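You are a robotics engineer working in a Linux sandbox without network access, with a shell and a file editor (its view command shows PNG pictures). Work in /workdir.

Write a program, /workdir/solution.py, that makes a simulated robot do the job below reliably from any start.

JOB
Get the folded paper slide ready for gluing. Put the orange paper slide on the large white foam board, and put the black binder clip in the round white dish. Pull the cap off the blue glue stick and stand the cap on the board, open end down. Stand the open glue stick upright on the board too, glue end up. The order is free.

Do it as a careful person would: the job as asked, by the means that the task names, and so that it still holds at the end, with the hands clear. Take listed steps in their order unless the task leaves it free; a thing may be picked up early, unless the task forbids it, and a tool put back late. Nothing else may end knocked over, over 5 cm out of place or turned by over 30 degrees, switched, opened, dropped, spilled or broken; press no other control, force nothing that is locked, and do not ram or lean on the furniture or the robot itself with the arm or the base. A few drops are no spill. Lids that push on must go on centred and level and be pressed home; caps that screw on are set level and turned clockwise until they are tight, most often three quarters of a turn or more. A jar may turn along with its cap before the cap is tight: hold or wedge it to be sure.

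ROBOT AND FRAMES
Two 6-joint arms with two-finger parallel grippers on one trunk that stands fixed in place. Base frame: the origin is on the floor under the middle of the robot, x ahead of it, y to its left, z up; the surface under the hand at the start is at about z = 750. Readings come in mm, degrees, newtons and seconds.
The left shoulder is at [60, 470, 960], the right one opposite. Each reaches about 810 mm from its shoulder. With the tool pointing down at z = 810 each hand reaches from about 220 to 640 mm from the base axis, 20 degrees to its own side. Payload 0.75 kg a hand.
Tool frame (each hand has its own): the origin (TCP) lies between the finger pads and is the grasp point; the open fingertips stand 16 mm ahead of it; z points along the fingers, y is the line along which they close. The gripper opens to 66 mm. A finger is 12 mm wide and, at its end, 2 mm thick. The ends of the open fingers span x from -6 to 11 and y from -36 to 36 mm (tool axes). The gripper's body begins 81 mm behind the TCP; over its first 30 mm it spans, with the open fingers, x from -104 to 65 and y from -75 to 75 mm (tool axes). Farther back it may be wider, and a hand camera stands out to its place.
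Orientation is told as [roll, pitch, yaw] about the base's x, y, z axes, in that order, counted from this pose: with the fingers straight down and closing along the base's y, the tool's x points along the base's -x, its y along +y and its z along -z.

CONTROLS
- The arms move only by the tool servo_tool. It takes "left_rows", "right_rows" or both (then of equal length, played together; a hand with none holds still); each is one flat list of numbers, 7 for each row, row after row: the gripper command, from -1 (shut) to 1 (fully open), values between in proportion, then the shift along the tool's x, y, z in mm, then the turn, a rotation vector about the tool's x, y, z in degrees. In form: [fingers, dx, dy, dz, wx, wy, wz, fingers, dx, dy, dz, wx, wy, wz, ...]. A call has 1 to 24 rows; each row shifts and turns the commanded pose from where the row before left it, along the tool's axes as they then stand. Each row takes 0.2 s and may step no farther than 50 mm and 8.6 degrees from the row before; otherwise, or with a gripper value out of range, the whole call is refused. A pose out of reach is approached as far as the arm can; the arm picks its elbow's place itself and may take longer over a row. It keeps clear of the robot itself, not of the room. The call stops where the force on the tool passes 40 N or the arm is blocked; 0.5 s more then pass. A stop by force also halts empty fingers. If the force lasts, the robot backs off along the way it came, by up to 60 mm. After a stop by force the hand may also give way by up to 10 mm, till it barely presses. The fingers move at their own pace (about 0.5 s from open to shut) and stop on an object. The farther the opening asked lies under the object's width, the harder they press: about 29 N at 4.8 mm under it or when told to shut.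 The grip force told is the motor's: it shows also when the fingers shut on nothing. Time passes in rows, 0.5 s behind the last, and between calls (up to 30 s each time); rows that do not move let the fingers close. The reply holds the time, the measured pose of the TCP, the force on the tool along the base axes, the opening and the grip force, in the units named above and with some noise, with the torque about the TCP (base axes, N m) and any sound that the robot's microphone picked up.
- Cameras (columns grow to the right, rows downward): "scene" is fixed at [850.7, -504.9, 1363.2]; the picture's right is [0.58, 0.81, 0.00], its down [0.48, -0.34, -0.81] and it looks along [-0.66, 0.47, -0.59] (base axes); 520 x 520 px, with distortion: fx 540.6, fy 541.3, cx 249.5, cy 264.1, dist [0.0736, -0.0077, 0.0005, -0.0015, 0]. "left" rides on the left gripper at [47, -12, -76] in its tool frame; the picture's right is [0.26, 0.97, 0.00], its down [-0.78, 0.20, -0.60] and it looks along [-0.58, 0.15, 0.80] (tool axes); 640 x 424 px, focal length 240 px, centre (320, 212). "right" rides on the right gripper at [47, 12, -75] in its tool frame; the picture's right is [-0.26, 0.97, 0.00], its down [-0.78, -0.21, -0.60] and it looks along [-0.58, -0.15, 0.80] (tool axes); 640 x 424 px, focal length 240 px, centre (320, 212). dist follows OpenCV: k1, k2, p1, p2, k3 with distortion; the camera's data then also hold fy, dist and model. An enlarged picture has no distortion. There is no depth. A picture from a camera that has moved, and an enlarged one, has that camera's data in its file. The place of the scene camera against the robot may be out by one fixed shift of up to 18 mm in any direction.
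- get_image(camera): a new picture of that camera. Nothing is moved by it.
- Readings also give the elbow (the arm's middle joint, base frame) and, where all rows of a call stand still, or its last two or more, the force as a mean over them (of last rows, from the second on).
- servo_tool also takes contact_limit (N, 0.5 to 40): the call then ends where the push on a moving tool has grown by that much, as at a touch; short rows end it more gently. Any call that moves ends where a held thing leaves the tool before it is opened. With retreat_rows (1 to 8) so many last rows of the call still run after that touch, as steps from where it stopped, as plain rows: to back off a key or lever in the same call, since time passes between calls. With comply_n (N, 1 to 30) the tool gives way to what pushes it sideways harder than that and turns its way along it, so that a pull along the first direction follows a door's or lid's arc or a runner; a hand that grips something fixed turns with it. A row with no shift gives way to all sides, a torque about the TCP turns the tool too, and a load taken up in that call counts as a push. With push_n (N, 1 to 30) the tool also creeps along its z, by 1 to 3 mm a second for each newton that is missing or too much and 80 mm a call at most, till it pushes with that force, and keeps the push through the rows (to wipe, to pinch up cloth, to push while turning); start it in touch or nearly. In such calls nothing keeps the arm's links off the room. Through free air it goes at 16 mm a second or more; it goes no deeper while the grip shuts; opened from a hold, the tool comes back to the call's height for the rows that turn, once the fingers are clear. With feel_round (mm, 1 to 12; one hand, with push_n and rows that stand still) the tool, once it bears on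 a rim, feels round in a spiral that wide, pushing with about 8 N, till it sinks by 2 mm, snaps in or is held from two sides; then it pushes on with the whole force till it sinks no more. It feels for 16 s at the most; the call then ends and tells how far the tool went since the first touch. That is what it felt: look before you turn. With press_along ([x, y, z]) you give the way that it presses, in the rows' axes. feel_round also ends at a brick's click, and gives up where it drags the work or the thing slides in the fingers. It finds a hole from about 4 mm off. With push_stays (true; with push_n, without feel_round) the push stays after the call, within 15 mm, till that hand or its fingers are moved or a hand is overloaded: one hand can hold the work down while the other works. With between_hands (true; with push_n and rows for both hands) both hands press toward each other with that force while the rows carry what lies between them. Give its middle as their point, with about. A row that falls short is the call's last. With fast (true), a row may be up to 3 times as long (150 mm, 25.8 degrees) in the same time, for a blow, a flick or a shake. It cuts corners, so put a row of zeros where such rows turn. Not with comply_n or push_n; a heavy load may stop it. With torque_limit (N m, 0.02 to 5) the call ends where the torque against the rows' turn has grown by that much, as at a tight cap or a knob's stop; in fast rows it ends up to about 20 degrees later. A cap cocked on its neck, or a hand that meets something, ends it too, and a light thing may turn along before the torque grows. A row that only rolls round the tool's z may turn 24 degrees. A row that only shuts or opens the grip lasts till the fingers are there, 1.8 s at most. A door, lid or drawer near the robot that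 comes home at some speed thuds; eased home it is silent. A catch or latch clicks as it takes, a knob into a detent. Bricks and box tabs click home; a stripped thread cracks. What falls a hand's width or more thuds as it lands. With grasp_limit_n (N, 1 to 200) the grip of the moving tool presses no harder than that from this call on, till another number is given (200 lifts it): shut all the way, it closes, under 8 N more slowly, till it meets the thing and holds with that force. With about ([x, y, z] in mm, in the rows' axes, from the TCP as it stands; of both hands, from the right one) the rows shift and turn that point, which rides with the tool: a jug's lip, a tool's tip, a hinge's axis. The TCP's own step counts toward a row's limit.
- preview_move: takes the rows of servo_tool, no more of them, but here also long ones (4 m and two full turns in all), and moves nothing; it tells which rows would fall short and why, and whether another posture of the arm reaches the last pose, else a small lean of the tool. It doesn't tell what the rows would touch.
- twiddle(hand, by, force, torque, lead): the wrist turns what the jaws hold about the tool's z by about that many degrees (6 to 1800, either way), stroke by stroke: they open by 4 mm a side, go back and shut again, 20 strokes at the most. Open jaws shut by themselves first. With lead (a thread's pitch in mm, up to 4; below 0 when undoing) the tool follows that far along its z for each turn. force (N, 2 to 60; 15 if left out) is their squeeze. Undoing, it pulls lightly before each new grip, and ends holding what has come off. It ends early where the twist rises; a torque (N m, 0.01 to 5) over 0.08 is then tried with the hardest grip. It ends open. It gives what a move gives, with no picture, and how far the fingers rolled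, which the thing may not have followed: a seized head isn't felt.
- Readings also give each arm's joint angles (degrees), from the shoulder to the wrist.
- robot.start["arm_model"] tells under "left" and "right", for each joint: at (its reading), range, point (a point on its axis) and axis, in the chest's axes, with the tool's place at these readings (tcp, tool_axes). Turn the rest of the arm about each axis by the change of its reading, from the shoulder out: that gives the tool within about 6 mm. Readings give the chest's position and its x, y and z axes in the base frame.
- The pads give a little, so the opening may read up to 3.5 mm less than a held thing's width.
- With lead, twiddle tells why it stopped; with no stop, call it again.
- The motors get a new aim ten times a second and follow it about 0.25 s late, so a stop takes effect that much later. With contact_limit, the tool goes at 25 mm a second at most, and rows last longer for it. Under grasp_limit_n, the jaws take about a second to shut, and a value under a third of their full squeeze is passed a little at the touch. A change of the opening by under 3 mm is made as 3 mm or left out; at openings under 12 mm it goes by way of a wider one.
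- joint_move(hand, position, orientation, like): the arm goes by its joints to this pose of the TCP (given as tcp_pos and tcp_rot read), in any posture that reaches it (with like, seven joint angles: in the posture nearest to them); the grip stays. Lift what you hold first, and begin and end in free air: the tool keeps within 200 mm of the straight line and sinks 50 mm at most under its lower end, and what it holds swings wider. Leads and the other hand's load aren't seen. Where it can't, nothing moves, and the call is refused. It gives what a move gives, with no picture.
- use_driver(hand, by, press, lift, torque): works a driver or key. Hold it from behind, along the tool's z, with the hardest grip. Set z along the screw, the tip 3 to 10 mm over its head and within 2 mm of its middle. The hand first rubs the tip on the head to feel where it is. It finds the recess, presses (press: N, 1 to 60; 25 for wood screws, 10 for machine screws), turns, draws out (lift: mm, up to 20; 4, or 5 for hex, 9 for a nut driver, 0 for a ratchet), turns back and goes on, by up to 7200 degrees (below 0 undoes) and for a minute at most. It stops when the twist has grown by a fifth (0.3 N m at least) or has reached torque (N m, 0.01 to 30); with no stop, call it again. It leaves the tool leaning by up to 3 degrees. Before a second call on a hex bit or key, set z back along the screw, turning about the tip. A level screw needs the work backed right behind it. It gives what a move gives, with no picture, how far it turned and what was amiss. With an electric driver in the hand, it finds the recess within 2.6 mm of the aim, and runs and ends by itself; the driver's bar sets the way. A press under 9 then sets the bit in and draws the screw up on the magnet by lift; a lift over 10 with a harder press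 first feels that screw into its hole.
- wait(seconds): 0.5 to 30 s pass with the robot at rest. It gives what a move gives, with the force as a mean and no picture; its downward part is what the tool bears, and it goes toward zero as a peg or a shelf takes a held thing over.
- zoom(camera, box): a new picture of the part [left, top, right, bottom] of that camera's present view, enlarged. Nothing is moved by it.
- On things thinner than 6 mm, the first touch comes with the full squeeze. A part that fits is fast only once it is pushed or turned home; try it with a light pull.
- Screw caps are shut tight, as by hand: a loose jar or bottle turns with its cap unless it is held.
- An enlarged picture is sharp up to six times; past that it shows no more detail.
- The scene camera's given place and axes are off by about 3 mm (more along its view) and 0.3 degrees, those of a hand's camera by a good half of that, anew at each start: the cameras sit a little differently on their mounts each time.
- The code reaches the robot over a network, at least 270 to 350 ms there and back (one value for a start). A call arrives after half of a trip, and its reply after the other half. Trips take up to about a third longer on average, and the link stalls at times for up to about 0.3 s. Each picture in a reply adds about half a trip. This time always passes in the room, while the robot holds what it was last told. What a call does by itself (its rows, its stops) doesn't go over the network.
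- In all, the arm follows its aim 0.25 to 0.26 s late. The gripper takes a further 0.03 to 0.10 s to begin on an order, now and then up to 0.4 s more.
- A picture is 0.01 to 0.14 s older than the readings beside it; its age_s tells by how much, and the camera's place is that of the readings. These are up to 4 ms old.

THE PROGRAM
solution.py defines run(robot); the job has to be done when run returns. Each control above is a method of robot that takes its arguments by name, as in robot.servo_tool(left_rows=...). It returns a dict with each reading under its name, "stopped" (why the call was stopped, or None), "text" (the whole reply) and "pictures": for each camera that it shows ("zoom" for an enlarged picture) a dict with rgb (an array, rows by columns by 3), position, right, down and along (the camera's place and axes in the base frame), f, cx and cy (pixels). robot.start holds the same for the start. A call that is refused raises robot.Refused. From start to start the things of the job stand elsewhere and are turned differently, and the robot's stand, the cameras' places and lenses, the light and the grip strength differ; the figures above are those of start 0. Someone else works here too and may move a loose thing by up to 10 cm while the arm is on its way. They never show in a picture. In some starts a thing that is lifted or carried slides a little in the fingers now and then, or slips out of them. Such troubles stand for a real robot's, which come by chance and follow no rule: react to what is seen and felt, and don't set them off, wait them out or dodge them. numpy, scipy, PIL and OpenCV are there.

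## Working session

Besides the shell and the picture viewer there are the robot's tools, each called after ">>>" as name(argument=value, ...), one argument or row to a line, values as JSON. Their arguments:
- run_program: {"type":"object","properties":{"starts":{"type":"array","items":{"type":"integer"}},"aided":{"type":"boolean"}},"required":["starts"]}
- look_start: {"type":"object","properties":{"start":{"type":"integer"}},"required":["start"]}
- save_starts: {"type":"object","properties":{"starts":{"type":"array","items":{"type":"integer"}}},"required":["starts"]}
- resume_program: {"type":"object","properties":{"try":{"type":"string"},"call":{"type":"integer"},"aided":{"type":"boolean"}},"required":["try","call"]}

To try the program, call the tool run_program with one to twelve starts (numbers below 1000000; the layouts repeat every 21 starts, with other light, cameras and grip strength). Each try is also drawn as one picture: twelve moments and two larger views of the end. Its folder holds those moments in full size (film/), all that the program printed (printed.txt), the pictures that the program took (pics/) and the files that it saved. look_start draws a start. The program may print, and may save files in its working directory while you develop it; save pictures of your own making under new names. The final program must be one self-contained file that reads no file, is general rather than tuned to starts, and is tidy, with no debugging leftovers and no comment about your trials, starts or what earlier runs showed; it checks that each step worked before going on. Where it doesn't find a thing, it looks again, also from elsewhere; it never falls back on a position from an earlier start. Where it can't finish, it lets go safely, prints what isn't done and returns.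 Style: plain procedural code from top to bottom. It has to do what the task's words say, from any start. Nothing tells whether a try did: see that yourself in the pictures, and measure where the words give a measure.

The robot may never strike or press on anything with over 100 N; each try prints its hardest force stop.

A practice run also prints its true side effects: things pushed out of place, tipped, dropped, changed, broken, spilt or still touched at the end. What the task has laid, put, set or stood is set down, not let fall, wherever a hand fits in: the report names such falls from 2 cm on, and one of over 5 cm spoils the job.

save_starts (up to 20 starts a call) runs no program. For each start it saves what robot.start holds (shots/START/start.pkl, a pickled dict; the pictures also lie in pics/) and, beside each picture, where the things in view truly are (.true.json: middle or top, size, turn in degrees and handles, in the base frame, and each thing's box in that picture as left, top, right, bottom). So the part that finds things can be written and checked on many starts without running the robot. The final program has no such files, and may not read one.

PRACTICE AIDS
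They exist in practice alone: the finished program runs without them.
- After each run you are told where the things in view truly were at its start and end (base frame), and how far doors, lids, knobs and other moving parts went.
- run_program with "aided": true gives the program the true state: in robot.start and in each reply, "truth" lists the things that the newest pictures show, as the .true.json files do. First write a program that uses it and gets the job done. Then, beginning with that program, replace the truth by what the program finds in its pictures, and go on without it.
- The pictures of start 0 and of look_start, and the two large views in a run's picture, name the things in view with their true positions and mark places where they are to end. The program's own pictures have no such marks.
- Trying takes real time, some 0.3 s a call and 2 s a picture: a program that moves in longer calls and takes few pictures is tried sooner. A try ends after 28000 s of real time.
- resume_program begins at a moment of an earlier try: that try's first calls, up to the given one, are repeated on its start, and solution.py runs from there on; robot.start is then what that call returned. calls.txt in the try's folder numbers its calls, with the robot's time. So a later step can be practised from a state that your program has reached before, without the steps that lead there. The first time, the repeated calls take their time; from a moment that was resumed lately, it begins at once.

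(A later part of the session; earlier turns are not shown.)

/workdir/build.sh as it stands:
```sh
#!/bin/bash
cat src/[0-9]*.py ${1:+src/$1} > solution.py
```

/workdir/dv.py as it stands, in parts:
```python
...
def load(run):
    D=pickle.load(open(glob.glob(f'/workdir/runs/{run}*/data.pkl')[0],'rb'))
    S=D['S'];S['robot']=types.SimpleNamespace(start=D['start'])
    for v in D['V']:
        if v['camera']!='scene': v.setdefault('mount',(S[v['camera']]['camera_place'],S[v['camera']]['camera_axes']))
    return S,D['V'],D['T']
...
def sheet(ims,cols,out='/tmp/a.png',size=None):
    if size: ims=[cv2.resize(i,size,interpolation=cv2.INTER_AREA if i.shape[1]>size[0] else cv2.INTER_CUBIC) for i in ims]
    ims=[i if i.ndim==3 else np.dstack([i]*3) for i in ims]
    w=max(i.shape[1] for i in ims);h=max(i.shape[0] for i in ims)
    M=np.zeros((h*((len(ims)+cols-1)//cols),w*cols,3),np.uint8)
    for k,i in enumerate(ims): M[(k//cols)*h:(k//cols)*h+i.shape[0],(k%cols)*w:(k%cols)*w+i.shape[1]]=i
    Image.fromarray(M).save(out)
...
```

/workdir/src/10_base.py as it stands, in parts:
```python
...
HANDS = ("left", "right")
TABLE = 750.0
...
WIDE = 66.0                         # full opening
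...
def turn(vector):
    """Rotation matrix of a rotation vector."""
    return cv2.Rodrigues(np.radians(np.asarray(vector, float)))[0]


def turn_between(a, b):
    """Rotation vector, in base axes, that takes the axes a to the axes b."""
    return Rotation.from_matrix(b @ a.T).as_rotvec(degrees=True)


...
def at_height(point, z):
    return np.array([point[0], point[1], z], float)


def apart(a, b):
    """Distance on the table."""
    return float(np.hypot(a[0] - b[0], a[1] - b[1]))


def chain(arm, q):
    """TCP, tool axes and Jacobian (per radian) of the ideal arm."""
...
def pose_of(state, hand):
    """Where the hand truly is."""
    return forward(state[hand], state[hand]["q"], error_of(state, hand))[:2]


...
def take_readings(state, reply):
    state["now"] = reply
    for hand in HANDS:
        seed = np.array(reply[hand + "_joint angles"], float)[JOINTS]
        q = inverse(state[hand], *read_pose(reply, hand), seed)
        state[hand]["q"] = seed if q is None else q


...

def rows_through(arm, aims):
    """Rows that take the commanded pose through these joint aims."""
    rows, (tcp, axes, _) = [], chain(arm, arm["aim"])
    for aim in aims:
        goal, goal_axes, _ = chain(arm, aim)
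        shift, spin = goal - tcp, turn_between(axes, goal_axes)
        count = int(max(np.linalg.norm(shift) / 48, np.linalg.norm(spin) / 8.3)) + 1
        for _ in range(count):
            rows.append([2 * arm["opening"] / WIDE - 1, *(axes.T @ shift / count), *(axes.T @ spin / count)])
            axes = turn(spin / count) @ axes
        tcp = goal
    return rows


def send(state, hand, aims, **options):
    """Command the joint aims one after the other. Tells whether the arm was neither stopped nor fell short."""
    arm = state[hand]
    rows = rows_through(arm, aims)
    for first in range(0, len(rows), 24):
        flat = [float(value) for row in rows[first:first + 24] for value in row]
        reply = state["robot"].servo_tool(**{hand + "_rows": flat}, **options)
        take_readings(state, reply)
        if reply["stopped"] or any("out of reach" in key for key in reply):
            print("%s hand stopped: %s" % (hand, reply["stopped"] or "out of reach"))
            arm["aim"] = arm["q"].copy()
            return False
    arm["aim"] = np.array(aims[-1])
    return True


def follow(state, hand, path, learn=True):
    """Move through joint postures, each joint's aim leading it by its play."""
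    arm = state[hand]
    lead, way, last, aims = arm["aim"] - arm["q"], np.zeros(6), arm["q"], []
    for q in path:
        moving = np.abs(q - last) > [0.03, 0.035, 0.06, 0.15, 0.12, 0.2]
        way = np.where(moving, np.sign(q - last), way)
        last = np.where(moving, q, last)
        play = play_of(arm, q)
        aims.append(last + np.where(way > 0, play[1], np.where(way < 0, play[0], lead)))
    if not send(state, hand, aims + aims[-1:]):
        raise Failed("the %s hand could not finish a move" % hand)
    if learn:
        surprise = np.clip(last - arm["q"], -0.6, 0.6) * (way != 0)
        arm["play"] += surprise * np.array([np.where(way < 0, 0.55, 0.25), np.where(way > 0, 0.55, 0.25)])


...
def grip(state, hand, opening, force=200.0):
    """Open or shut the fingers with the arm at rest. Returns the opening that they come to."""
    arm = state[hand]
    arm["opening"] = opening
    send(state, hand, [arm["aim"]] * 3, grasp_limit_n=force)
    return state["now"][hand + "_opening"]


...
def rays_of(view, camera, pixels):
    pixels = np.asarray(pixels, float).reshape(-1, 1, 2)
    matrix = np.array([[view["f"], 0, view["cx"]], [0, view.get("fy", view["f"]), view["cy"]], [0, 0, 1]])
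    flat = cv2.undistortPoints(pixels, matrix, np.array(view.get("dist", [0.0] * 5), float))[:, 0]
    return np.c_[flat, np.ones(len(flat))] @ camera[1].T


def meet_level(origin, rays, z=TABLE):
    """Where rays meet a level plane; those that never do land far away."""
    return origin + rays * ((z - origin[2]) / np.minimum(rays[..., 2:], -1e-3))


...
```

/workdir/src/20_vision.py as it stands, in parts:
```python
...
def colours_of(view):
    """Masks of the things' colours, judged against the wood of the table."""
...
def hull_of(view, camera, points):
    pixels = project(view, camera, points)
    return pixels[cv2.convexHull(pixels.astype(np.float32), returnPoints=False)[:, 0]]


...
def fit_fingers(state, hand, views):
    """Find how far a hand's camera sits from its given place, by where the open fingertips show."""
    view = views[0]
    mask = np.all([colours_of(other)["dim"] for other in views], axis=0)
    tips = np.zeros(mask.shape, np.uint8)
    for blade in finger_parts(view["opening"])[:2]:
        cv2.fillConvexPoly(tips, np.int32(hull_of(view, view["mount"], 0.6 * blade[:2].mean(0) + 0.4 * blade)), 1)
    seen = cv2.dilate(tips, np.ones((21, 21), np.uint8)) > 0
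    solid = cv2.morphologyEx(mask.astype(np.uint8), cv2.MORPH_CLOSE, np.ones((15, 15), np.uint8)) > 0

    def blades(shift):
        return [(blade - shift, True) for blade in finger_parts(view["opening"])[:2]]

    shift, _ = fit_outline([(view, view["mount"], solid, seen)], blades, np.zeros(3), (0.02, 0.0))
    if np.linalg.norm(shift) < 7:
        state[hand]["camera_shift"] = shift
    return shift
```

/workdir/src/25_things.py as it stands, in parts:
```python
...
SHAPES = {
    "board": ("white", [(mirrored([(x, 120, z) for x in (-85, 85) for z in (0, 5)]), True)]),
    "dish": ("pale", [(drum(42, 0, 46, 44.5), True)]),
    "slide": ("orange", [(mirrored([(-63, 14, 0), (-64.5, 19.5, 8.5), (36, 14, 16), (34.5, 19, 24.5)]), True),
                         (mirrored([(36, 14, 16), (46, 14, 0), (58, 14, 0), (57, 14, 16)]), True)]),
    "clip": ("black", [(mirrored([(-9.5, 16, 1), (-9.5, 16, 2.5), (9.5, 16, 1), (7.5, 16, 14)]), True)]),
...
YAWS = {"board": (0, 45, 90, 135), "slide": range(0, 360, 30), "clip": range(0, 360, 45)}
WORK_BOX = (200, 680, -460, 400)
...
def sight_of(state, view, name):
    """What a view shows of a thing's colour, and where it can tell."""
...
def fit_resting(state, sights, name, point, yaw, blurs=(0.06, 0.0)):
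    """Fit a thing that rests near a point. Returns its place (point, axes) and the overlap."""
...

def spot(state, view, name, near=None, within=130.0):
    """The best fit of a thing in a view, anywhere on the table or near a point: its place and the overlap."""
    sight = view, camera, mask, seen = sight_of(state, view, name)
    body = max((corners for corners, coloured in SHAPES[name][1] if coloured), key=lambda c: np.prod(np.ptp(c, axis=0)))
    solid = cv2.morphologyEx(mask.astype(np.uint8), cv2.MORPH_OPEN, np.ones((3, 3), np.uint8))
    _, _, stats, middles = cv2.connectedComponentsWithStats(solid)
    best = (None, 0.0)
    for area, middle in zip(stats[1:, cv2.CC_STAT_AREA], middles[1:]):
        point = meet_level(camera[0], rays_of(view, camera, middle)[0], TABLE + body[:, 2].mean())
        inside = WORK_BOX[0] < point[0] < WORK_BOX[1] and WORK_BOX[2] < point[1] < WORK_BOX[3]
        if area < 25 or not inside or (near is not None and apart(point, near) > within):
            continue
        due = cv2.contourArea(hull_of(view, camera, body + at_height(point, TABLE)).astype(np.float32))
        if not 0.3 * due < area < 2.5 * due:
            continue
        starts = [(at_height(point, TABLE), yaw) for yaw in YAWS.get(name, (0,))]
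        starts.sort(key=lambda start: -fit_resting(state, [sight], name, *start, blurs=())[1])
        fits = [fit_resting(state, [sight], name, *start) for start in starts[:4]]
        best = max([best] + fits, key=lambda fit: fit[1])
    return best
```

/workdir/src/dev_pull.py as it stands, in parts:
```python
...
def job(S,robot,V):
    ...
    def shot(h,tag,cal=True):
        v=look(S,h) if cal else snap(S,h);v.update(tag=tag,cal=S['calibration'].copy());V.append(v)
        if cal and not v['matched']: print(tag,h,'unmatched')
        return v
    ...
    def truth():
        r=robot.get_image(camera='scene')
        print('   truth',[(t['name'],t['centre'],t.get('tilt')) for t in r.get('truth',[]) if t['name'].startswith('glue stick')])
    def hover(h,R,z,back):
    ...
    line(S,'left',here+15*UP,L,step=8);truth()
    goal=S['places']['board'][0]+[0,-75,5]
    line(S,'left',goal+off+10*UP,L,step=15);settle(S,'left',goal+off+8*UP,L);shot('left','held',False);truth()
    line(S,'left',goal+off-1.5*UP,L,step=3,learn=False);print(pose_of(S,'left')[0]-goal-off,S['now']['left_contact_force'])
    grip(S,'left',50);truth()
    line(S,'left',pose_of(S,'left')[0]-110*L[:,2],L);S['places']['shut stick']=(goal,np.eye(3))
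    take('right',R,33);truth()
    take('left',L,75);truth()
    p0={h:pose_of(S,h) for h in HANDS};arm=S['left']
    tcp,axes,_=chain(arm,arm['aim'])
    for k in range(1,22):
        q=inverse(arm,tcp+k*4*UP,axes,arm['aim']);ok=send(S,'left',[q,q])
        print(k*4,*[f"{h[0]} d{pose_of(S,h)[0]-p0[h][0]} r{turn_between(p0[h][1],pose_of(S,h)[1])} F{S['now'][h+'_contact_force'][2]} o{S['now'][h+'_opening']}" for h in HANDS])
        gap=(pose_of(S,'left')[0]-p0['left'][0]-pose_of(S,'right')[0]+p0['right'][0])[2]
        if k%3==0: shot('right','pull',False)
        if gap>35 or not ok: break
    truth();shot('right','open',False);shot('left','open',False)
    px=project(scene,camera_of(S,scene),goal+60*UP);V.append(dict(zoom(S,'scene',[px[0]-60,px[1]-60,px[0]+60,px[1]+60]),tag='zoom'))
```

>>> run_program(
  starts=[0],
  aided=true,
)

```text
start 0: the program crashed; ended at 74 s after 51 calls; force stops 0; side effects: none; picture: runs/008_start0/film.png
truly, at the start (base frame, mm): paper slide middle [506.0, 63.0, 761.0], its own corners [[450.0, 108.0, 758.0], [435.0, 73.0, 758.0], [544.0, 32.0, 750.0], [555.0, 57.0, 750.0]], 75% lying open; foam base board top [320.0, 200.0, 755.0], turned -90.0 degrees; binder clip middle [502.0, -120.0, 758.0], turned -15.0 degrees; ramekin middle [345.0, -339.0, 773.0], turned -60.0 degrees; glue stick middle [380.0, -30.0, 791.0], turned -90.0 degrees; glue stick cap middle [380.0, -30.0, 822.0], turned -90.0 degrees; foam base board middle [320.0, 200.0, 752.0], turned -90.0 degrees; blue glue stick knob middle [380.0, -30.0, 756.0], turned to -0.0 degrees (shut 0.0, open 720.0); black binder clip jaw middle [500.0, -120.0, 758.0], turned to -0.0 degrees (shut 0.0, open 38.0); black binder clip upper wire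 middle [508.0, -122.0, 766.0], turned to -0.0 degrees (shut 0.0, open 160.0); black binder clip lower wire middle [514.0, -123.0, 751.0], turned to -0.0 degrees (shut 0.0, open 160.0); paper swim ring middle [435.0, -315.0, 750.0], its own corners [[424.0, -304.0, 750.0], [424.0, -326.0, 750.0], [446.0, -326.0, 750.0], [446.0, -304.0, 750.0]], 100% lying open; paper air bed middle [546.0, -98.0, 750.0], its own corners [[530.0, -93.0, 750.0], [536.0, -112.0, 750.0], [566.0, -101.0, 750.0], [560.0, -83.0, 750.0]], 100% lying open; paper swim ring middle [543.0, -102.0, 750.0], its own corners [[532.0, -91.0, 750.0], [532.0, -113.0, 750.0], [554.0, -113.0, 750.0], [554.0, -91.0, 750.0]], 100% lying open; paper pool middle [619.0, 285.0, 767.0], turned -80.0 degrees; wooden parasol stand middle [500.0, -345.0, 763.0], turned -90.0 degrees
truly, at the end (base frame, mm): paper slide middle [506.0, 63.0, 761.0], its own corners [[450.0, 108.0, 758.0], [435.0, 73.0, 758.0], [544.0, 32.0, 750.0], [555.0, 57.0, 750.0]], 75% lying open; foam base board top [320.0, 200.0, 755.0], turned -90.0 degrees; binder clip middle [502.0, -120.0, 758.0], turned -15.0 degrees; ramekin middle [345.0, -339.0, 773.0], turned -60.0 degrees; glue stick middle [321.0, 123.0, 796.0], turned -90.0 degrees; glue stick cap middle [321.0, 123.0, 827.0], turned -90.0 degrees; blue glue stick knob middle [321.0, 123.0, 761.0], turned to 0.0 degrees (shut 0.0, open 720.0); foam base board middle [320.0, 200.0, 752.0], turned -90.0 degrees; black binder clip jaw middle [500.0, -120.0, 758.0], turned to -0.0 degrees (shut 0.0, open 38.0); black binder clip upper wire middle [508.0, -122.0, 766.0], turned to -0.0 degrees (shut 0.0, open 160.0); black binder clip lower wire middle [514.0, -123.0, 751.0],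 turned to -0.0 degrees (shut 0.0, open 160.0); paper swim ring middle [543.0, -102.0, 750.0], its own corners [[532.0, -91.0, 750.0], [532.0, -113.0, 750.0], [554.0, -113.0, 750.0], [554.0, -91.0, 750.0]], 100% lying open; paper air bed middle [546.0, -98.0, 750.0], its own corners [[530.0, -93.0, 750.0], [536.0, -112.0, 750.0], [566.0, -101.0, 750.0], [560.0, -83.0, 750.0]], 100% lying open; paper pool middle [619.0, 285.0, 767.0], turned -80.0 degrees; paper parasol middle [612.0, -126.0, 774.0], turned -75.0 degrees; craft paper sheet middle [512.0, 485.0, 750.0], its own corners [[411.0, 564.0, 750.0], [403.0, 417.0, 750.0], [613.0, 405.0, 750.0], [621.0, 553.0, 750.0]], 100% lying open
truly, parts that move: blue glue stick knob turns from 0 (shut) to 720 (open) degrees: -0 at the start, -0 to -0 on the way, 0 at the end; black binder clip jaw turns from 0 (shut) to 38 (open) degrees: -0 at the start, -0 to -0 on the way, -0 at the end; black binder clip upper wire turns from 0 (shut) to 160 (open) degrees: -0 at the start, -0 to -0 on the way, -0 at the end; black binder clip lower wire turns from 0 (shut) to 160 (open) degrees: -0 at the start, -0 to -0 on the way, -0 at the end; hot glue rod slides from 0 (shut) to 45 (open) mm: 0 at the start, 0 to 0 on the way, 0 at the end; glue gun switch slides from 0 (shut) to 8 (open) mm: 0 at the start, 0 to 0 on the way, 0 at the end; glue gun trigger slides from 0 (shut) to 10 (open) mm: -0 at the start, -0 to -0 on the way, -0 at the end
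left [-0.1  1.6 -1.8] True True
right [-0.5  0.8  6.5] True True
board [321.8 198.7 750. ] 0.9720047449584817
left 110 [381.1 -31.1 750. ] 0.87
left 45 [381.2 -31.1 750. ] 0.89
settle 0.8 opening 19.9 29.2 moved [ 1.3 -0.4 -0.6]
   truth [('glue stick', [381.0, -29.0, 805.0], 1), ('glue stick cap', [381.0, -29.0, 836.0], 1)]
   truth [('glue stick', [318.0, 124.0, 804.0], 2), ('glue stick cap', [319.0, 125.0, 835.0], 2)]
[ 0.5 -1.2  0. ] [-8.6, 8.7, 5.1]
   truth [('glue stick', [321.0, 123.0, 796.0], 0), ('glue stick cap', [321.0, 123.0, 827.0], 0)]
right 110 [322.6 122.3 755. ] 0.89
stick right unmatched
Traceback (most recent call last):
  File "solution.py", line 707, in run
    try: job(S,robot,V)
         ~~~^^^^^^^^^^^
  File "solution.py", line 745, in job
    take('right',R,33);truth()
    ~~~~^^^^^^^^^^^^^^
  File "solution.py", line 731, in take
    hover(h,R,z,110);hover(h,R,z,45)
                     ~~~~~^^^^^^^^^^
  File "solution.py", line 728, in hover
    v=shot(h,'stick');pl,sc=spot(S,v,'shut stick',p);print(h,back,pl[0],'%.2f'%sc);S['places']['shut stick']=pl
                                                                  ~~^^^
TypeError: 'NoneType' object is not subscriptable
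```

```bash
cd /workdir && cat > /tmp/t.py <<'E'
exec(open('dv.py').read())
S,V,T=load('008_start0')
sheet([v['rgb'] for v in V][2:8],3,size=(540,358))
E
python3 /tmp/t.py
```

```text
(no output)
```

View /tmp/a.png

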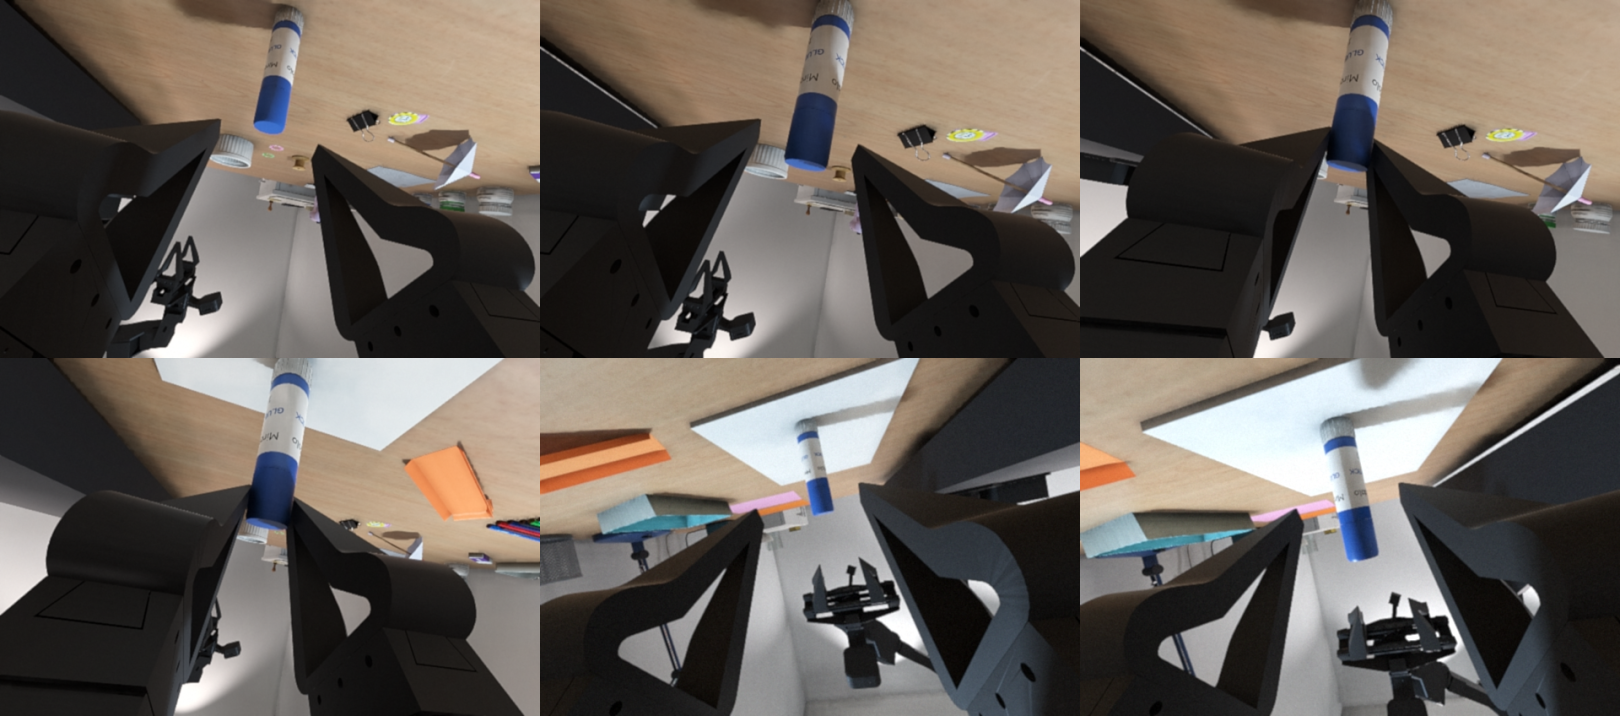

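```bash
cd /workdir && python3 - <<'E'
s=open('src/25_things.py').read()
a=s.index('def spot(')
s=s[:a]+'''def blob_place(view, camera, body, middle, area):
    """The place on the table where a body would show as this blob, and the ratio of the blob's area to the body's."""
    ray = rays_of(view, camera, middle)[0]
    centre = body.mean(0)
    flat = meet_level(camera[0], ray, TABLE + centre[2])
    if ray[2] > -0.35 * np.linalg.norm(ray):
        far = camera[0] + 500 * ray
        due = cv2.contourArea(hull_of(view, camera, body - centre + far).astype(np.float32))
        flat = flat if np.linalg.norm(flat - camera[0]) > 500 > np.sqrt(due / area) * 500 > 1e9 else flat
    return flat


def spot(state, view, name, near=None, within=130.0):
    """The best fit of a thing in a view, anywhere on the table or near a point: its place and the overlap."""
    sight = view, camera, mask, seen = sight_of(state, view, name)
    body = max((corners for corners, coloured in SHAPES[name][1] if coloured), key=lambda c: np.prod(np.ptp(c, axis=0)))
    solid = cv2.morphologyEx(mask.astype(np.uint8), cv2.MORPH_OPEN, np.ones((3, 3), np.uint8))
    _, _, stats, middles = cv2.connectedComponentsWithStats(solid)
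    best = (None, 0.0)
    for area, middle in zip(stats[1:, cv2.CC_STAT_AREA], middles[1:]):
        point = blob_place(view, camera, body, middle, area) if area > 25 else None
        if point is None or (near is not None and apart(point, near) > within):
            continue
        starts = [(point, yaw) for yaw in YAWS.get(name, (0,))]
        starts.sort(key=lambda start: -fit_resting(state, [sight], name, *start, blurs=())[1])
        fits = [fit_resting(state, [sight], name, *start) for start in starts[:4]]
        best = max([best] + fits, key=lambda fit: fit[1])
    return best
'''
a=s.index('def blob_place(');b=s.index('def spot(')
s=s[:a]+'''def blob_place(view, camera, body, middle, area):
    """The place on the table where a body would show as this blob, or None. A flat view tells the range by size."""
    ray, centre = rays_of(view, camera, middle)[0], body.mean(0)

    def area_at(point):
        return cv2.contourArea(hull_of(view, camera, body - centre + point).astype(np.float32))

    point = meet_level(camera[0], ray, TABLE + centre[2])
    if ray[2] > -0.25 * np.linalg.norm(ray):
        point = camera[0] + 300 * ray * np.sqrt(area_at(camera[0] + 300 * ray) / area)
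    inside = WORK_BOX[0] < point[0] < WORK_BOX[1] and WORK_BOX[2] < point[1] < WORK_BOX[3]
    if inside and abs(point[2] - TABLE - centre[2]) < 25 and 0.3 < area / (area_at(point) + 1) < 2.5:
        return at_height(point, TABLE)
    return None


'''+s[b:]
open('src/25_things.py','w').write(s)
E
ls runs/008_start0/pics | head -20 | tr '\n' ' '; cat > /tmp/t.py <<'E'
exec(open('dv.py').read())
S,V,T=load('008_start0')
print(spot(S,V[-1],'shut stick'))
import os
f=sorted(glob.glob('runs/008_start0/pics/*right*.png'))[:2];print(f)
ims=[]
for x in f:
    v=dict(rgb=np.array(Image.open(x).convert('RGB')));ims+=[v['rgb'][100:300,150:500],np.uint8(colours_of(v)['dim']*255)[100:300,150:500]]
sheet(ims,4)
E
python3 /tmp/t.py
```

```text
000_left.json 000_left.png 000_right.json 000_right.png 000_scene.json 000_scene.png 001_zoom.json 001_zoom.png 002_zoom.json 002_zoom.png 003_zoom.json 003_zoom.png 004_zoom.json 004_zoom.png 005_zoom.json 005_zoom.png 006_zoom.json 006_zoom.png 009_left.json 009_left.png ((array([322.9, 124.4, 755. ]), array([[1., 0., 0.],
       [0., 1., 0.],
       [0., 0., 1.]])), np.float64(0.9241654571843251))
['runs/008_start0/pics/000_right.png', 'runs/008_start0/pics/011_right.png']
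```

View /tmp/a.png

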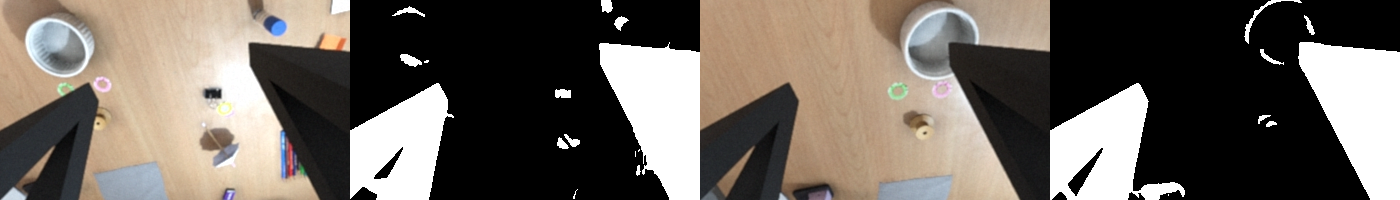

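```bash
cd /workdir && sed -i 's/np.linalg.norm(shift) < 7/np.linalg.norm(shift) < 11/' src/20_vision.py && ./build.sh dev_pull.py
```

```text
(no output)
```

>>> run_program(
  starts=[0],
  aided=true,
)

```text
start 0: the program ran to its end; ended at 135 s after 107 calls; force stops 0; side effects: glue stick is still touched; glue stick/cap is still touched; glue stick does not stay where it was left; picture: runs/009_start0/film.png
truly, at the start (base frame, mm): paper slide middle [506.0, 63.0, 761.0], its own corners [[450.0, 108.0, 758.0], [435.0, 73.0, 758.0], [544.0, 32.0, 750.0], [555.0, 57.0, 750.0]], 75% lying open; foam base board top [320.0, 200.0, 755.0], turned -90.0 degrees; binder clip middle [502.0, -120.0, 758.0], turned -15.0 degrees; ramekin middle [345.0, -339.0, 773.0], turned -60.0 degrees; glue stick middle [380.0, -30.0, 791.0], turned -90.0 degrees; glue stick cap middle [380.0, -30.0, 822.0], turned -90.0 degrees; foam base board middle [320.0, 200.0, 752.0], turned -90.0 degrees; blue glue stick knob middle [380.0, -30.0, 756.0], turned to -0.0 degrees (shut 0.0, open 720.0); black binder clip jaw middle [500.0, -120.0, 758.0], turned to -0.0 degrees (shut 0.0, open 38.0); black binder clip upper wire middle [508.0, -122.0, 766.0], turned to -0.0 degrees (shut 0.0, open 160.0); black binder clip lower wire middle [514.0, -123.0, 751.0], turned to -0.0 degrees (shut 0.0, open 160.0); paper swim ring middle [435.0, -315.0, 750.0], its own corners [[424.0, -304.0, 750.0], [424.0, -326.0, 750.0], [446.0, -326.0, 750.0], [446.0, -304.0, 750.0]], 100% lying open; paper air bed middle [546.0, -98.0, 750.0], its own corners [[530.0, -93.0, 750.0], [536.0, -112.0, 750.0], [566.0, -101.0, 750.0], [560.0, -83.0, 750.0]], 100% lying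 open; paper swim ring middle [543.0, -102.0, 750.0], its own corners [[532.0, -91.0, 750.0], [532.0, -113.0, 750.0], [554.0, -113.0, 750.0], [554.0, -91.0, 750.0]], 100% lying open; paper pool middle [619.0, 285.0, 767.0], turned -80.0 degrees; wooden parasol stand middle [500.0, -345.0, 763.0], turned -90.0 degrees
truly, at the end (base frame, mm): paper slide middle [506.0, 63.0, 761.0], its own corners [[450.0, 108.0, 758.0], [435.0, 73.0, 758.0], [544.0, 32.0, 750.0], [555.0, 57.0, 750.0]], 75% lying open; foam base board top [320.0, 200.0, 755.0], turned -90.0 degrees; binder clip middle [502.0, -120.0, 758.0], turned -15.0 degrees; ramekin middle [345.0, -339.0, 773.0], turned -60.0 degrees; glue stick middle [310.0, 137.0, 840.0], turned -88.0 degrees; glue stick cap middle [308.0, 133.0, 871.0], turned -91.0 degrees; blue glue stick knob middle [311.0, 142.0, 806.0], turned to -0.0 degrees (shut 0.0, open 720.0); foam base board middle [320.0, 200.0, 752.0], turned -90.0 degrees; black binder clip jaw middle [500.0, -120.0, 758.0], turned to -0.0 degrees (shut 0.0, open 38.0); black binder clip upper wire middle [508.0, -122.0, 766.0], turned to -0.0 degrees (shut 0.0, open 160.0); black binder clip lower wire middle [514.0, -123.0, 751.0], turned to -0.0 degrees (shut 0.0, open 160.0); paper air bed middle [546.0, -98.0, 750.0], its own corners [[530.0, -93.0, 750.0], [536.0, -112.0, 750.0], [566.0, -101.0, 750.0], [560.0, -83.0, 750.0]], 100% lying open; paper swim ring middle [543.0, -102.0, 750.0], its own corners [[532.0, -91.0, 750.0], [532.0, -113.0, 750.0], [554.0, -113.0, 750.0], [554.0, -91.0, 750.0]], 100% lying open; paper pool middle [619.0, 285.0, 767.0], turned -80.0 degrees; coloured pencil middle [711.0, 101.0, 753.0], turned 3.0 degrees; coloured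 pencil middle [702.0, 45.0, 753.0], turned 4.0 degrees
truly, parts that move: blue glue stick knob turns from 0 (shut) to 720 (open) degrees: -0 at the start, -0 to -0 on the way, -0 at the end; black binder clip jaw turns from 0 (shut) to 38 (open) degrees: -0 at the start, -0 to -0 on the way, -0 at the end; black binder clip upper wire turns from 0 (shut) to 160 (open) degrees: -0 at the start, -0 to -0 on the way, -0 at the end; black binder clip lower wire turns from 0 (shut) to 160 (open) degrees: -0 at the start, -0 to -0 on the way, -0 at the end; hot glue rod slides from 0 (shut) to 45 (open) mm: 0 at the start, 0 to 0 on the way, 0 at the end; glue gun switch slides from 0 (shut) to 8 (open) mm: 0 at the start, 0 to 0 on the way, 0 at the end; glue gun trigger slides from 0 (shut) to 10 (open) mm: -0 at the start, -0 to -0 on the way, -0 at the end
glue stick cap', [318.0, 123.0, 828.0], 0)]
left 110 [319.9 118.9 755. ] 0.87
left 45 [320.  117.7 755. ] 0.80
settle 1.1 opening 19.7 28.8 moved [-1.3  0.9 -1.4]
   truth [('glue stick', [317.0, 121.0, 796.0], 2), ('glue stick cap', [318.0, 121.0, 827.0], 2)]
4 l d[-0.1  0.8 -0.4] r[ 0.2  0.2 -0.2] F2.5 o19.7 r d[-0.7  0.6 -0.2] r[0.  0.1 0.1] F-6.2 o18.3
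8 l d[-1.3  1.6  0. ] r[ 0.5  0.4 -0.3] F0.4 o19.7 r d[-2.3  1.3 -0.1] r[0.1 0.3 0. ] F-4.9 o18.3
12 l d[-2.7  2.5  0.5] r[ 0.8  0.9 -0.4] F-2.9 o19.7 r d[-3.8  2.3  0.3] r[0.2 0.4 0.1] F-5.0 o18.3
16 l d[-4.1  3.5  1.2] r[ 1.2  1.4 -0.6] F-7.0 o19.7 r d[-5.2  3.   1. ] r[0.3 0.5 0.2] F-5.5 o18.3
20 l d[-4.8  4.1  2.1] r[ 1.5  1.5 -0.5] F-10.3 o19.7 r d[-5.7  4.   2. ] r[0.5 0.6 0.3] F-4.0 o18.3
24 l d[-5.3  5.2  3.6] r[ 1.7  1.7 -0.6] F-11.7 o19.7 r d[-6.4  5.   3.6] r[0.6 0.5 0.4] F-3.9 o18.3
28 l d[-5.8  5.7  5.4] r[ 2.   1.8 -0.5] F-13.6 o19.7 r d[-6.7  5.9  5.4] r[0.8 0.4 0.6] F-3.1 o18.3
32 l d[-6.   6.5  8.1] r[ 2.2  1.9 -0.6] F-14.5 o19.7 r d[-6.8  6.7  7.7] r[1.  0.  0.7] F-1.5 o18.3
36 l d[-6.7  7.2 10.2] r[ 2.4  1.8 -0.9] F-15.2 o19.7 r d[-7.4  7.5 10.2] r[ 1.2 -0.1  0.8] F0.1 o18.3
40 l d[-6.8  7.5 13.3] r[ 2.5  1.7 -1. ] F-16.6 o19.7 r d[-7.3  8.6 12.9] r[ 1.5 -0.2  1. ] F-0.2 o18.3
44 l d[-7.2  8.2 15.4] r[ 2.7  1.8 -0.9] F-16.8 o19.7 r d[-7.5  9.4 15.2] r[ 1.7 -0.3  1. ] F1.4 o18.3
48 l d[-7.3  8.7 18.4] r[ 2.8  1.8 -1. ] F-19.5 o19.7 r d[-7.9 10.3 18. ] r[ 1.9 -0.4  1. ] F2.8 o18.3
52 l d[-7.6  9.4 21.1] r[ 3.  2. -1.] F-18.7 o19.7 r d[-7.8 11.2 20.5] r[ 2.2 -0.5  1.1] F4.1 o18.3
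56 l d[-7.1  9.1 23.3] r[ 3.1  2.  -1. ] F-21.4 o19.7 r d[-7.6 11.8 22.8] r[ 2.4 -0.6  1.1] F4.5 o18.3
60 l d[-7.7  9.9 26.5] r[ 3.1  2.1 -1. ] F-22.6 o19.7 r d[-7.6 12.6 25.9] r[ 2.7 -0.7  1.1] F6.3 o18.3
64 l d[-7.9  9.9 29.2] r[ 3.3  2.3 -1. ] F-23.9 o19.7 r d[-7.6 13.5 28.6] r[ 3.  -0.8  1.2] F7.9 o18.3
68 l d[-8.  10.4 32. ] r[ 3.4  2.3 -1.1] F-23.5 o19.7 r d[-7.8 14.2 30.9] r[ 3.2 -0.8  1.2] F9.1 o18.3
72 l d[-8.  10.7 34.5] r[ 3.5  2.5 -1.1] F-25.6 o19.9 r d[-7.6 15.1 33.8] r[ 3.4 -0.9  1.2] F10.6 o18.2
76 l d[-8.4 11.  38.3] r[ 3.5  2.4 -1.3] F-25.3 o19.9 r d[-7.2 15.7 37.2] r[ 3.7 -1.   1.2] F10.6 o18.2
80 l d[-8.5 11.3 40.7] r[ 3.7  2.5 -1.4] F-27.0 o19.9 r d[-7.1 16.2 39.5] r[ 3.9 -1.1  1.2] F11.4 o18.2
84 l d[-8.5 11.7 43.6] r[ 3.9  2.6 -1.3] F-28.4 o19.9 r d[-6.8 17.  42.1] r[ 4.1 -1.2  1.2] F12.6 o18.2
   truth [('glue stick', [309.0, 137.0, 840.0], 8), ('glue stick cap', [308.0, 133.0, 870.0], 7)]
```

```bash
cd /workdir && cat > /tmp/t.py <<'E'
exec(open('dv.py').read())
S,V,T=load('009_start0')
K=np.array([43,265,227,10.4,37,10.4])
for h in HANDS:
    arm=S[h];p,R,J=chain(arm,arm['q']);J=J*np.array([.001]*3+[1]*3)[:,None]
    tau=K*np.radians(arm['aim']-arm['q']);W=-np.linalg.solve(J.T,tau)
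    print(h,arm['q'],arm['aim']-arm['q'],'\n pred',W,'read',S['now'][h+'_contact_force'],S['now'][h+'_ft_torque'])
    Wr=np.r_[S['now'][h+'_contact_force'],S['now'][h+'_ft_torque']]
    print(' K est',-(J.T@Wr)/np.radians(arm['aim']-arm['q']))
    dq=J.T@np.array([0,0,20,0,0,0])/K;print(' 20N',np.degrees(dq),J[:3]@dq*1000,np.degrees(J[3:]@dq))
sheet([v['rgb'] for v in V][-3:],3,size=(540,358))
E
python3 /tmp/t.py; head -22 runs/009_start0/printed.txt | tail -14
```

```text
left [ 38.77  11.66 122.91  62.22  37.9  -94.26] [ 1.25 -3.14 -1.12  0.39  0.89  1.7 ] 
 pred [ 15.66  -9.63 -41.68  -4.14   2.2   -1.97] read [7.7, 2.0, -28.4] [0.06, -0.6, 0.45]
 K est [163.   194.88 305.49 319.96 210.15   1.51]
 20N [ 0.   -1.75 -1.44  8.53  1.05  0.  ] [  8.96 -21.39  31.73] [-6.94  2.11  5.33]
right [  61.34   48.28   78.3    93.97   26.85 -114.05] [-1.17  1.26  0.92  0.8  -0.41 -1.28] 
 pred [ 2.68  7.13 12.74 -3.56  0.6   0.87] read [-7.9, -6.8, 12.6] [-0.14, -0.24, -0.18]
 K est [150.71 317.43 133.89 -17.78 247.14  -4.92]
 20N [ 0.   -2.82 -1.96  7.96  1.97  0.  ] [ 5.43 20.85 57.49] [ 7.93  4.28 -3.16]
[-0.9 -0.7 -0.7] [0.3, 1.0, 5.3]
   truth [('glue stick', [318.0, 123.0, 796.0], 0), ('glue stick cap', [318.0, 123.0, 827.0], 0)]
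right 110 [319.7 121.7 755. ] 0.88
stick right unmatched
right 45 [320.1 123.2 755. ] 0.93
settle 0.9 opening 18.3 28.9 moved [-0.2  1.7  1.4]
   truth [('glue stick', [317.0, 123.0, 797.0], 0), ('glue stick cap', [318.0, 123.0, 828.0], 0)]
left 110 [319.9 118.9 755. ] 0.87
left 45 [320.  117.7 755. ] 0.80
settle 1.1 opening 19.7 28.8 moved [-1.3  0.9 -1.4]
   truth [('glue stick', [317.0, 121.0, 796.0], 2), ('glue stick cap', [318.0, 121.0, 827.0], 2)]
4 l d[-0.1  0.8 -0.4] r[ 0.2  0.2 -0.2] F2.5 o19.7 r d[-0.7  0.6 -0.2] r[0.  0.1 0.1] F-6.2 o18.3
8 l d[-1.3  1.6  0. ] r[ 0.5  0.4 -0.3] F0.4 o19.7 r d[-2.3  1.3 -0.1] r[0.1 0.3 0. ] F-4.9 o18.3
12 l d[-2.7  2.5  0.5] r[ 0.8  0.9 -0.4] F-2.9 o19.7 r d[-3.8  2.3  0.3] r[0.2 0.4 0.1] F-5.0 o18.3
```

View /tmp/a.png

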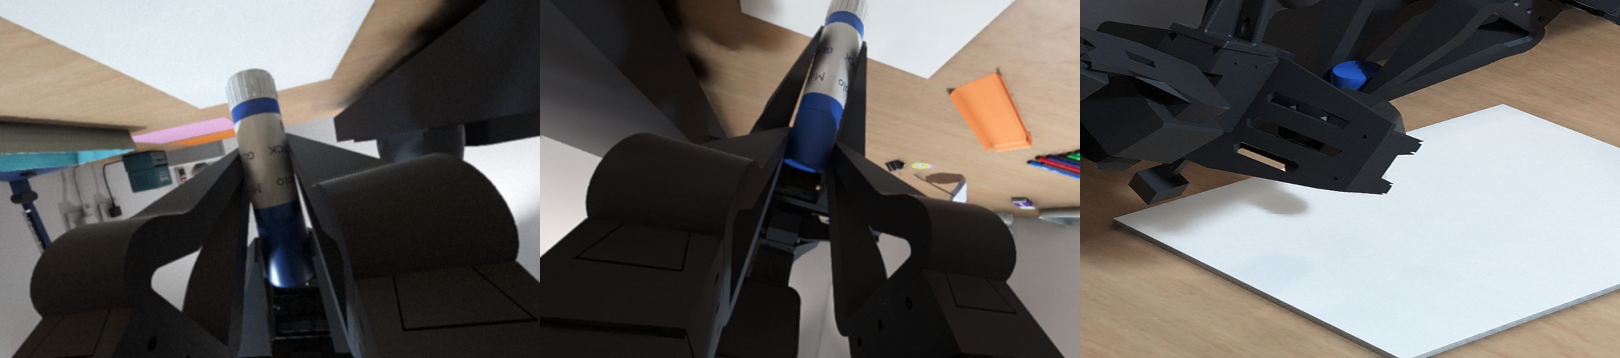

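```bash
cd /workdir && python3 - <<'E'
s=open('src/10_base.py').read()
a=s.index('def rows_through');b=s.index('def follow(')
s=s[:a]+'''def rows_through(arm, aims):
    """Rows that take the commanded pose through these joint aims."""
    rows, (tcp, axes, _) = [], chain(arm, arm["aim"])
    for aim in aims:
        goal, goal_axes, _ = chain(arm, aim)
        shift, spin = goal - tcp, turn_between(axes, goal_axes)
        count = int(max(np.linalg.norm(shift) / 48, np.linalg.norm(spin) / 8.3)) + 1
        for _ in range(count):
            rows.append([2 * arm["opening"] / WIDE - 1, *(axes.T @ shift / count), *(axes.T @ spin / count)])
            axes = turn(spin / count) @ axes
        tcp = goal
    return rows


def send(state, aims, **options):
    """Command each named hand's joint aims in turn. Tells whether no arm was stopped or fell short."""
    rows = {hand: rows_through(state[hand], aims[hand]) for hand in aims}
    for first in range(0, max(map(len, rows.values())), 24):
        flat = {hand + "_rows": np.ravel(rows[hand][first:first + 24]).tolist() for hand in aims}
        reply = state["robot"].servo_tool(**flat, **options)
        take_readings(state, reply)
        if reply["stopped"] or any("out of reach" in key for key in reply):
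            print("a move ended early:", reply["stopped"] or "out of reach")
            for hand in aims:
                state[hand]["aim"] = state[hand]["q"].copy()
            return False
    for hand in aims:
        state[hand]["aim"] = np.array(aims[hand][-1])
    return True


'''+s[b:]
s=s.replace("send(state, hand, aims + aims[-1:])","send(state, {hand: aims + aims[-1:]})").replace('send(state, hand, [arm["aim"]] * 3,','send(state, {hand: [arm["aim"]] * 3},')
open('src/10_base.py','w').write(s)
s=open('src/dev_pull.py').read()
a=s.index("    p0={h:pose_of");b=s.index("    truth();shot('right','open'")
s=s[:a]+'''    p0={h:pose_of(S,h) for h in HANDS};a0={h:S[h]['aim'].copy() for h in HANDS}
    K=np.array([150,230,200,100,100,50.]);S['log']=[]
    for F in range(3,52,3):
        aims={h:[a0[h]+np.degrees(chain(S[h],S[h]['q'])[2][2]*.001*F*s/K)]*2 for h,s in(('left',1),('right',-1))}
        ok=send(S,aims)
        S['log'].append({h:(S[h]['q'].copy(),S[h]['aim'].copy(),np.r_[S['now'][h+'_contact_force'],S['now'][h+'_ft_torque']]) for h in HANDS})
        print(F,*[f"{h[0]} d{pose_of(S,h)[0]-p0[h][0]} r{turn_between(p0[h][1],pose_of(S,h)[1])} F{S['now'][h+'_contact_force']} o{S['now'][h+'_opening']}" for h in HANDS])
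        gap=(pose_of(S,'left')[0]-p0['left'][0]-pose_of(S,'right')[0]+p0['right'][0])[2]
        if gap>20 or not ok: break
    print(S['now']['text'][-200:] if not ok else '')
'''+s[b:]
s=s.replace("print(h,back,pl[0],'%.2f'%sc);","").replace("        print('   truth'","        S.get('log') and print('   truth'")
open('src/dev_pull.py','w').write(s)
E
./build.sh dev_pull.py
```

```text
(no output)
```

>>> run_program(
  starts=[0],
  aided=true,
)

```text
start 0: the program ran to its end; ended at 108 s after 82 calls; force stops 0; side effects: glue stick is still touched; glue stick/cap is still touched; picture: runs/010_start0/film.png
truly, at the start (base frame, mm): paper slide middle [506.0, 63.0, 761.0], its own corners [[450.0, 108.0, 758.0], [435.0, 73.0, 758.0], [544.0, 32.0, 750.0], [555.0, 57.0, 750.0]], 75% lying open; foam base board top [320.0, 200.0, 755.0], turned -90.0 degrees; binder clip middle [502.0, -120.0, 758.0], turned -15.0 degrees; ramekin middle [345.0, -339.0, 773.0], turned -60.0 degrees; glue stick middle [380.0, -30.0, 791.0], turned -90.0 degrees; glue stick cap middle [380.0, -30.0, 822.0], turned -90.0 degrees; foam base board middle [320.0, 200.0, 752.0], turned -90.0 degrees; blue glue stick knob middle [380.0, -30.0, 756.0], turned to -0.0 degrees (shut 0.0, open 720.0); black binder clip jaw middle [500.0, -120.0, 758.0], turned to -0.0 degrees (shut 0.0, open 38.0); black binder clip upper wire middle [508.0, -122.0, 766.0], turned to -0.0 degrees (shut 0.0, open 160.0); black binder clip lower wire middle [514.0, -123.0, 751.0], turned to -0.0 degrees (shut 0.0, open 160.0); paper swim ring middle [435.0, -315.0, 750.0], its own corners [[424.0, -304.0, 750.0], [424.0, -326.0, 750.0], [446.0, -326.0, 750.0], [446.0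, -304.0, 750.0]], 100% lying open; paper air bed middle [546.0, -98.0, 750.0], its own corners [[530.0, -93.0, 750.0], [536.0, -112.0, 750.0], [566.0, -101.0, 750.0], [560.0, -83.0, 750.0]], 100% lying open; paper swim ring middle [543.0, -102.0, 750.0], its own corners [[532.0, -91.0, 750.0], [532.0, -113.0, 750.0], [554.0, -113.0, 750.0], [554.0, -91.0, 750.0]], 100% lying open; paper pool middle [619.0, 285.0, 767.0], turned -80.0 degrees; wooden parasol stand middle [500.0, -345.0, 763.0], turned -90.0 degrees
truly, at the end (base frame, mm): paper slide middle [506.0, 63.0, 761.0], its own corners [[450.0, 108.0, 758.0], [435.0, 73.0, 758.0], [544.0, 32.0, 750.0], [555.0, 57.0, 750.0]], 75% lying open; foam base board top [320.0, 200.0, 755.0], turned -90.0 degrees; binder clip middle [502.0, -120.0, 758.0], turned -15.0 degrees; ramekin middle [345.0, -339.0, 773.0], turned -60.0 degrees; glue stick middle [320.0, 114.0, 795.0], turned -92.0 degrees; glue stick cap middle [330.0, 110.0, 848.0], turned -91.0 degrees; blue glue stick glue middle [321.0, 114.0, 805.0], slid to 0.0 (shut 0.0, open 8.0); blue glue stick knob middle [320.0, 114.0, 760.0], turned to 0.3 degrees (shut 0.0, open 720.0); foam base board middle [320.0, 200.0, 752.0], turned -90.0 degrees; black binder clip jaw middle [500.0, -120.0, 758.0], turned to -0.0 degrees (shut 0.0, open 38.0); black binder clip upper wire middle [508.0, -122.0, 766.0], turned to -0.0 degrees (shut 0.0, open 160.0); black binder clip lower wire middle [514.0, -123.0, 751.0], turned to -0.0 degrees (shut 0.0, open 160.0); paper air bed middle [546.0, -98.0, 750.0], its own corners [[530.0, -93.0, 750.0], [536.0, -112.0, 750.0], [566.0, -101.0, 750.0], [560.0, -83.0, 750.0]], 100% lying open; paper swim ring middle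 [543.0, -102.0, 750.0], its own corners [[532.0, -91.0, 750.0], [532.0, -113.0, 750.0], [554.0, -113.0, 750.0], [554.0, -91.0, 750.0]], 100% lying open; paper pool middle [619.0, 285.0, 767.0], turned -80.0 degrees; coloured pencil middle [702.0, 45.0, 753.0], turned 4.0 degrees
truly, parts that move: blue glue stick knob turns from 0 (shut) to 720 (open) degrees: -0 at the start, -0 to 0.3 on the way, 0.3 at the end; black binder clip jaw turns from 0 (shut) to 38 (open) degrees: -0 at the start, -0 to -0 on the way, -0 at the end; black binder clip upper wire turns from 0 (shut) to 160 (open) degrees: -0 at the start, -0 to -0 on the way, -0 at the end; black binder clip lower wire turns from 0 (shut) to 160 (open) degrees: -0 at the start, -0 to -0 on the way, -0 at the end; hot glue rod slides from 0 (shut) to 45 (open) mm: 0 at the start, 0 to 0 on the way, 0 at the end; glue gun switch slides from 0 (shut) to 8 (open) mm: 0 at the start, 0 to 0 on the way, 0 at the end; glue gun trigger slides from 0 (shut) to 10 (open) mm: -0 at the start, -0 to -0 on the way, -0 at the end; blue glue stick glue slides from 0 (shut) to 8 (open) mm: 0 at the start, 0 to 0 on the way, 0 at the end
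left [-0.1  1.6 -1.8] True True
right [-0.5  0.7  6.5] True True
board [321.9 198.6 750. ] 0.9716058219995228
settle 1.2 opening 19.9 29.0 moved [-0.3 -0.5 -0.8]
[ 0.9 -2.   1.2] [-5.6, 6.4, 5.4]
stick right unmatched
settle 0.9 opening 18.8 28.9 moved [-0.4 -1.1  0.3]
settle 0.7 opening 19.6 28.9 moved [-0.  -0.5  0.5]
3 l d[ 0.8  0.4 -0.3] r[ 0.1 -0.2 -0.3] F[-7.1, 6.8, -0.5] o19.6 r d[ 0.3  0.3 -0.1] r[ 0.1 -0.2 -0.1] F[6.6, 8.7, -4.7] o18.8
6 l d[ 1.2 -0.5 -0.2] r[-0.  -0.3 -0.1] F[-0.4, 2.8, -2.3] o19.6 r d[ 0.4 -1.1  0.1] r[ 0.1 -0.1 -0.3] F[8.0, 12.7, -2.4] o18.8
9 l d[ 0.5 -1.6  0.5] r[-0.2 -0.3 -0.4] F[-6.2, 3.8, -3.5] o19.6 r d[ 0.1 -1.9  1.1] r[-0.4  0.1 -0.1] F[3.2, 1.8, 3.0] o18.8
12 l d[ 2.  -2.1  1.5] r[-0.4 -0.6 -0.4] F[-3.4, 3.3, -4.9] o19.6 r d[ 1.4 -2.7  1.9] r[-0.1 -0.2 -0.4] F[3.4, 3.3, 7.1] o18.8
15 l d[ 2.  -2.4  1.5] r[-0.4 -0.4 -0.3] F[-7.9, 5.7, -11.3] o19.6 r d[ 1.2 -3.   2. ] r[-0.2 -0.1 -0.5] F[2.9, 2.5, 10.1] o18.8
18 l d[ 1.8 -2.5  1.4] r[-0.3 -0.3 -0.3] F[-10.5, 5.8, -14.5] o19.6 r d[ 0.9 -3.   1.9] r[-0.2  0.  -0.5] F[5.8, 6.4, 10.5] o18.8
21 l d[ 6.1 -8.  11.1] r[-2.  -1.  -0.2] F[-2.0, 0.9, -6.6] o19.6 r d[ 1.1 -6.1 -4. ] r[-0.7  0.  -0.7] F[5.8, 7.3, 13.3] o18.8
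24 l d[ 8.6 -9.8 16.7] r[-2.5 -1.4  0.1] F[-1.8, 0.7, -8.5] o19.6 r d[ 0.1 -6.1 -4. ] r[-0.7  0.  -0.6] F[5.2, 8.3, 15.4] o18.8

   truth [('glue stick', [321.0, 114.0, 795.0], 1), ('glue stick cap', [329.0, 110.0, 847.0], 3)]
```

```bash
cd /workdir && cat > /tmp/t.py <<'E'
exec(open('dv.py').read())
S,V,T=load('010_start0')
for h in HANDS:
    X=[];Y=[]
    for L in S['log']:
        q,aim,W=L[h];J=chain(S[h],q)[2]*np.array([.001]*3+[1]*3)[:,None]
        X.append(np.radians(aim-q));Y.append(-J.T@W)
    X=np.array(X);Y=np.array(Y);print(h,np.array([np.polyfit(X[:,i],Y[:,i],1) for i in range(6)]).T);print(np.degrees(X[-3]),Y[-3])
sheet([v['rgb'] for v in V][-3:],3,size=(600,398))
E
python3 /tmp/t.py
```

```text
left [[342.29 177.78 454.74  52.22  55.58   8.5 ]
 [ -0.12  -1.65   0.72   0.47  -0.15   0.  ]]
[-0.16 -1.32 -1.02  1.04  0.35 -0.47] [-1.98 -7.56 -8.33  1.8  -0.14 -0.18]
right [[-23.57 190.02 399.16  23.32 203.8    5.29]
 [  1.47   2.07  -1.6   -0.82   0.28   0.  ]]
[ 0.28  2.01  1.31 -0.27 -0.19 -0.42] [ 1.5   8.13  6.53 -1.29 -0.43 -0.07]
```

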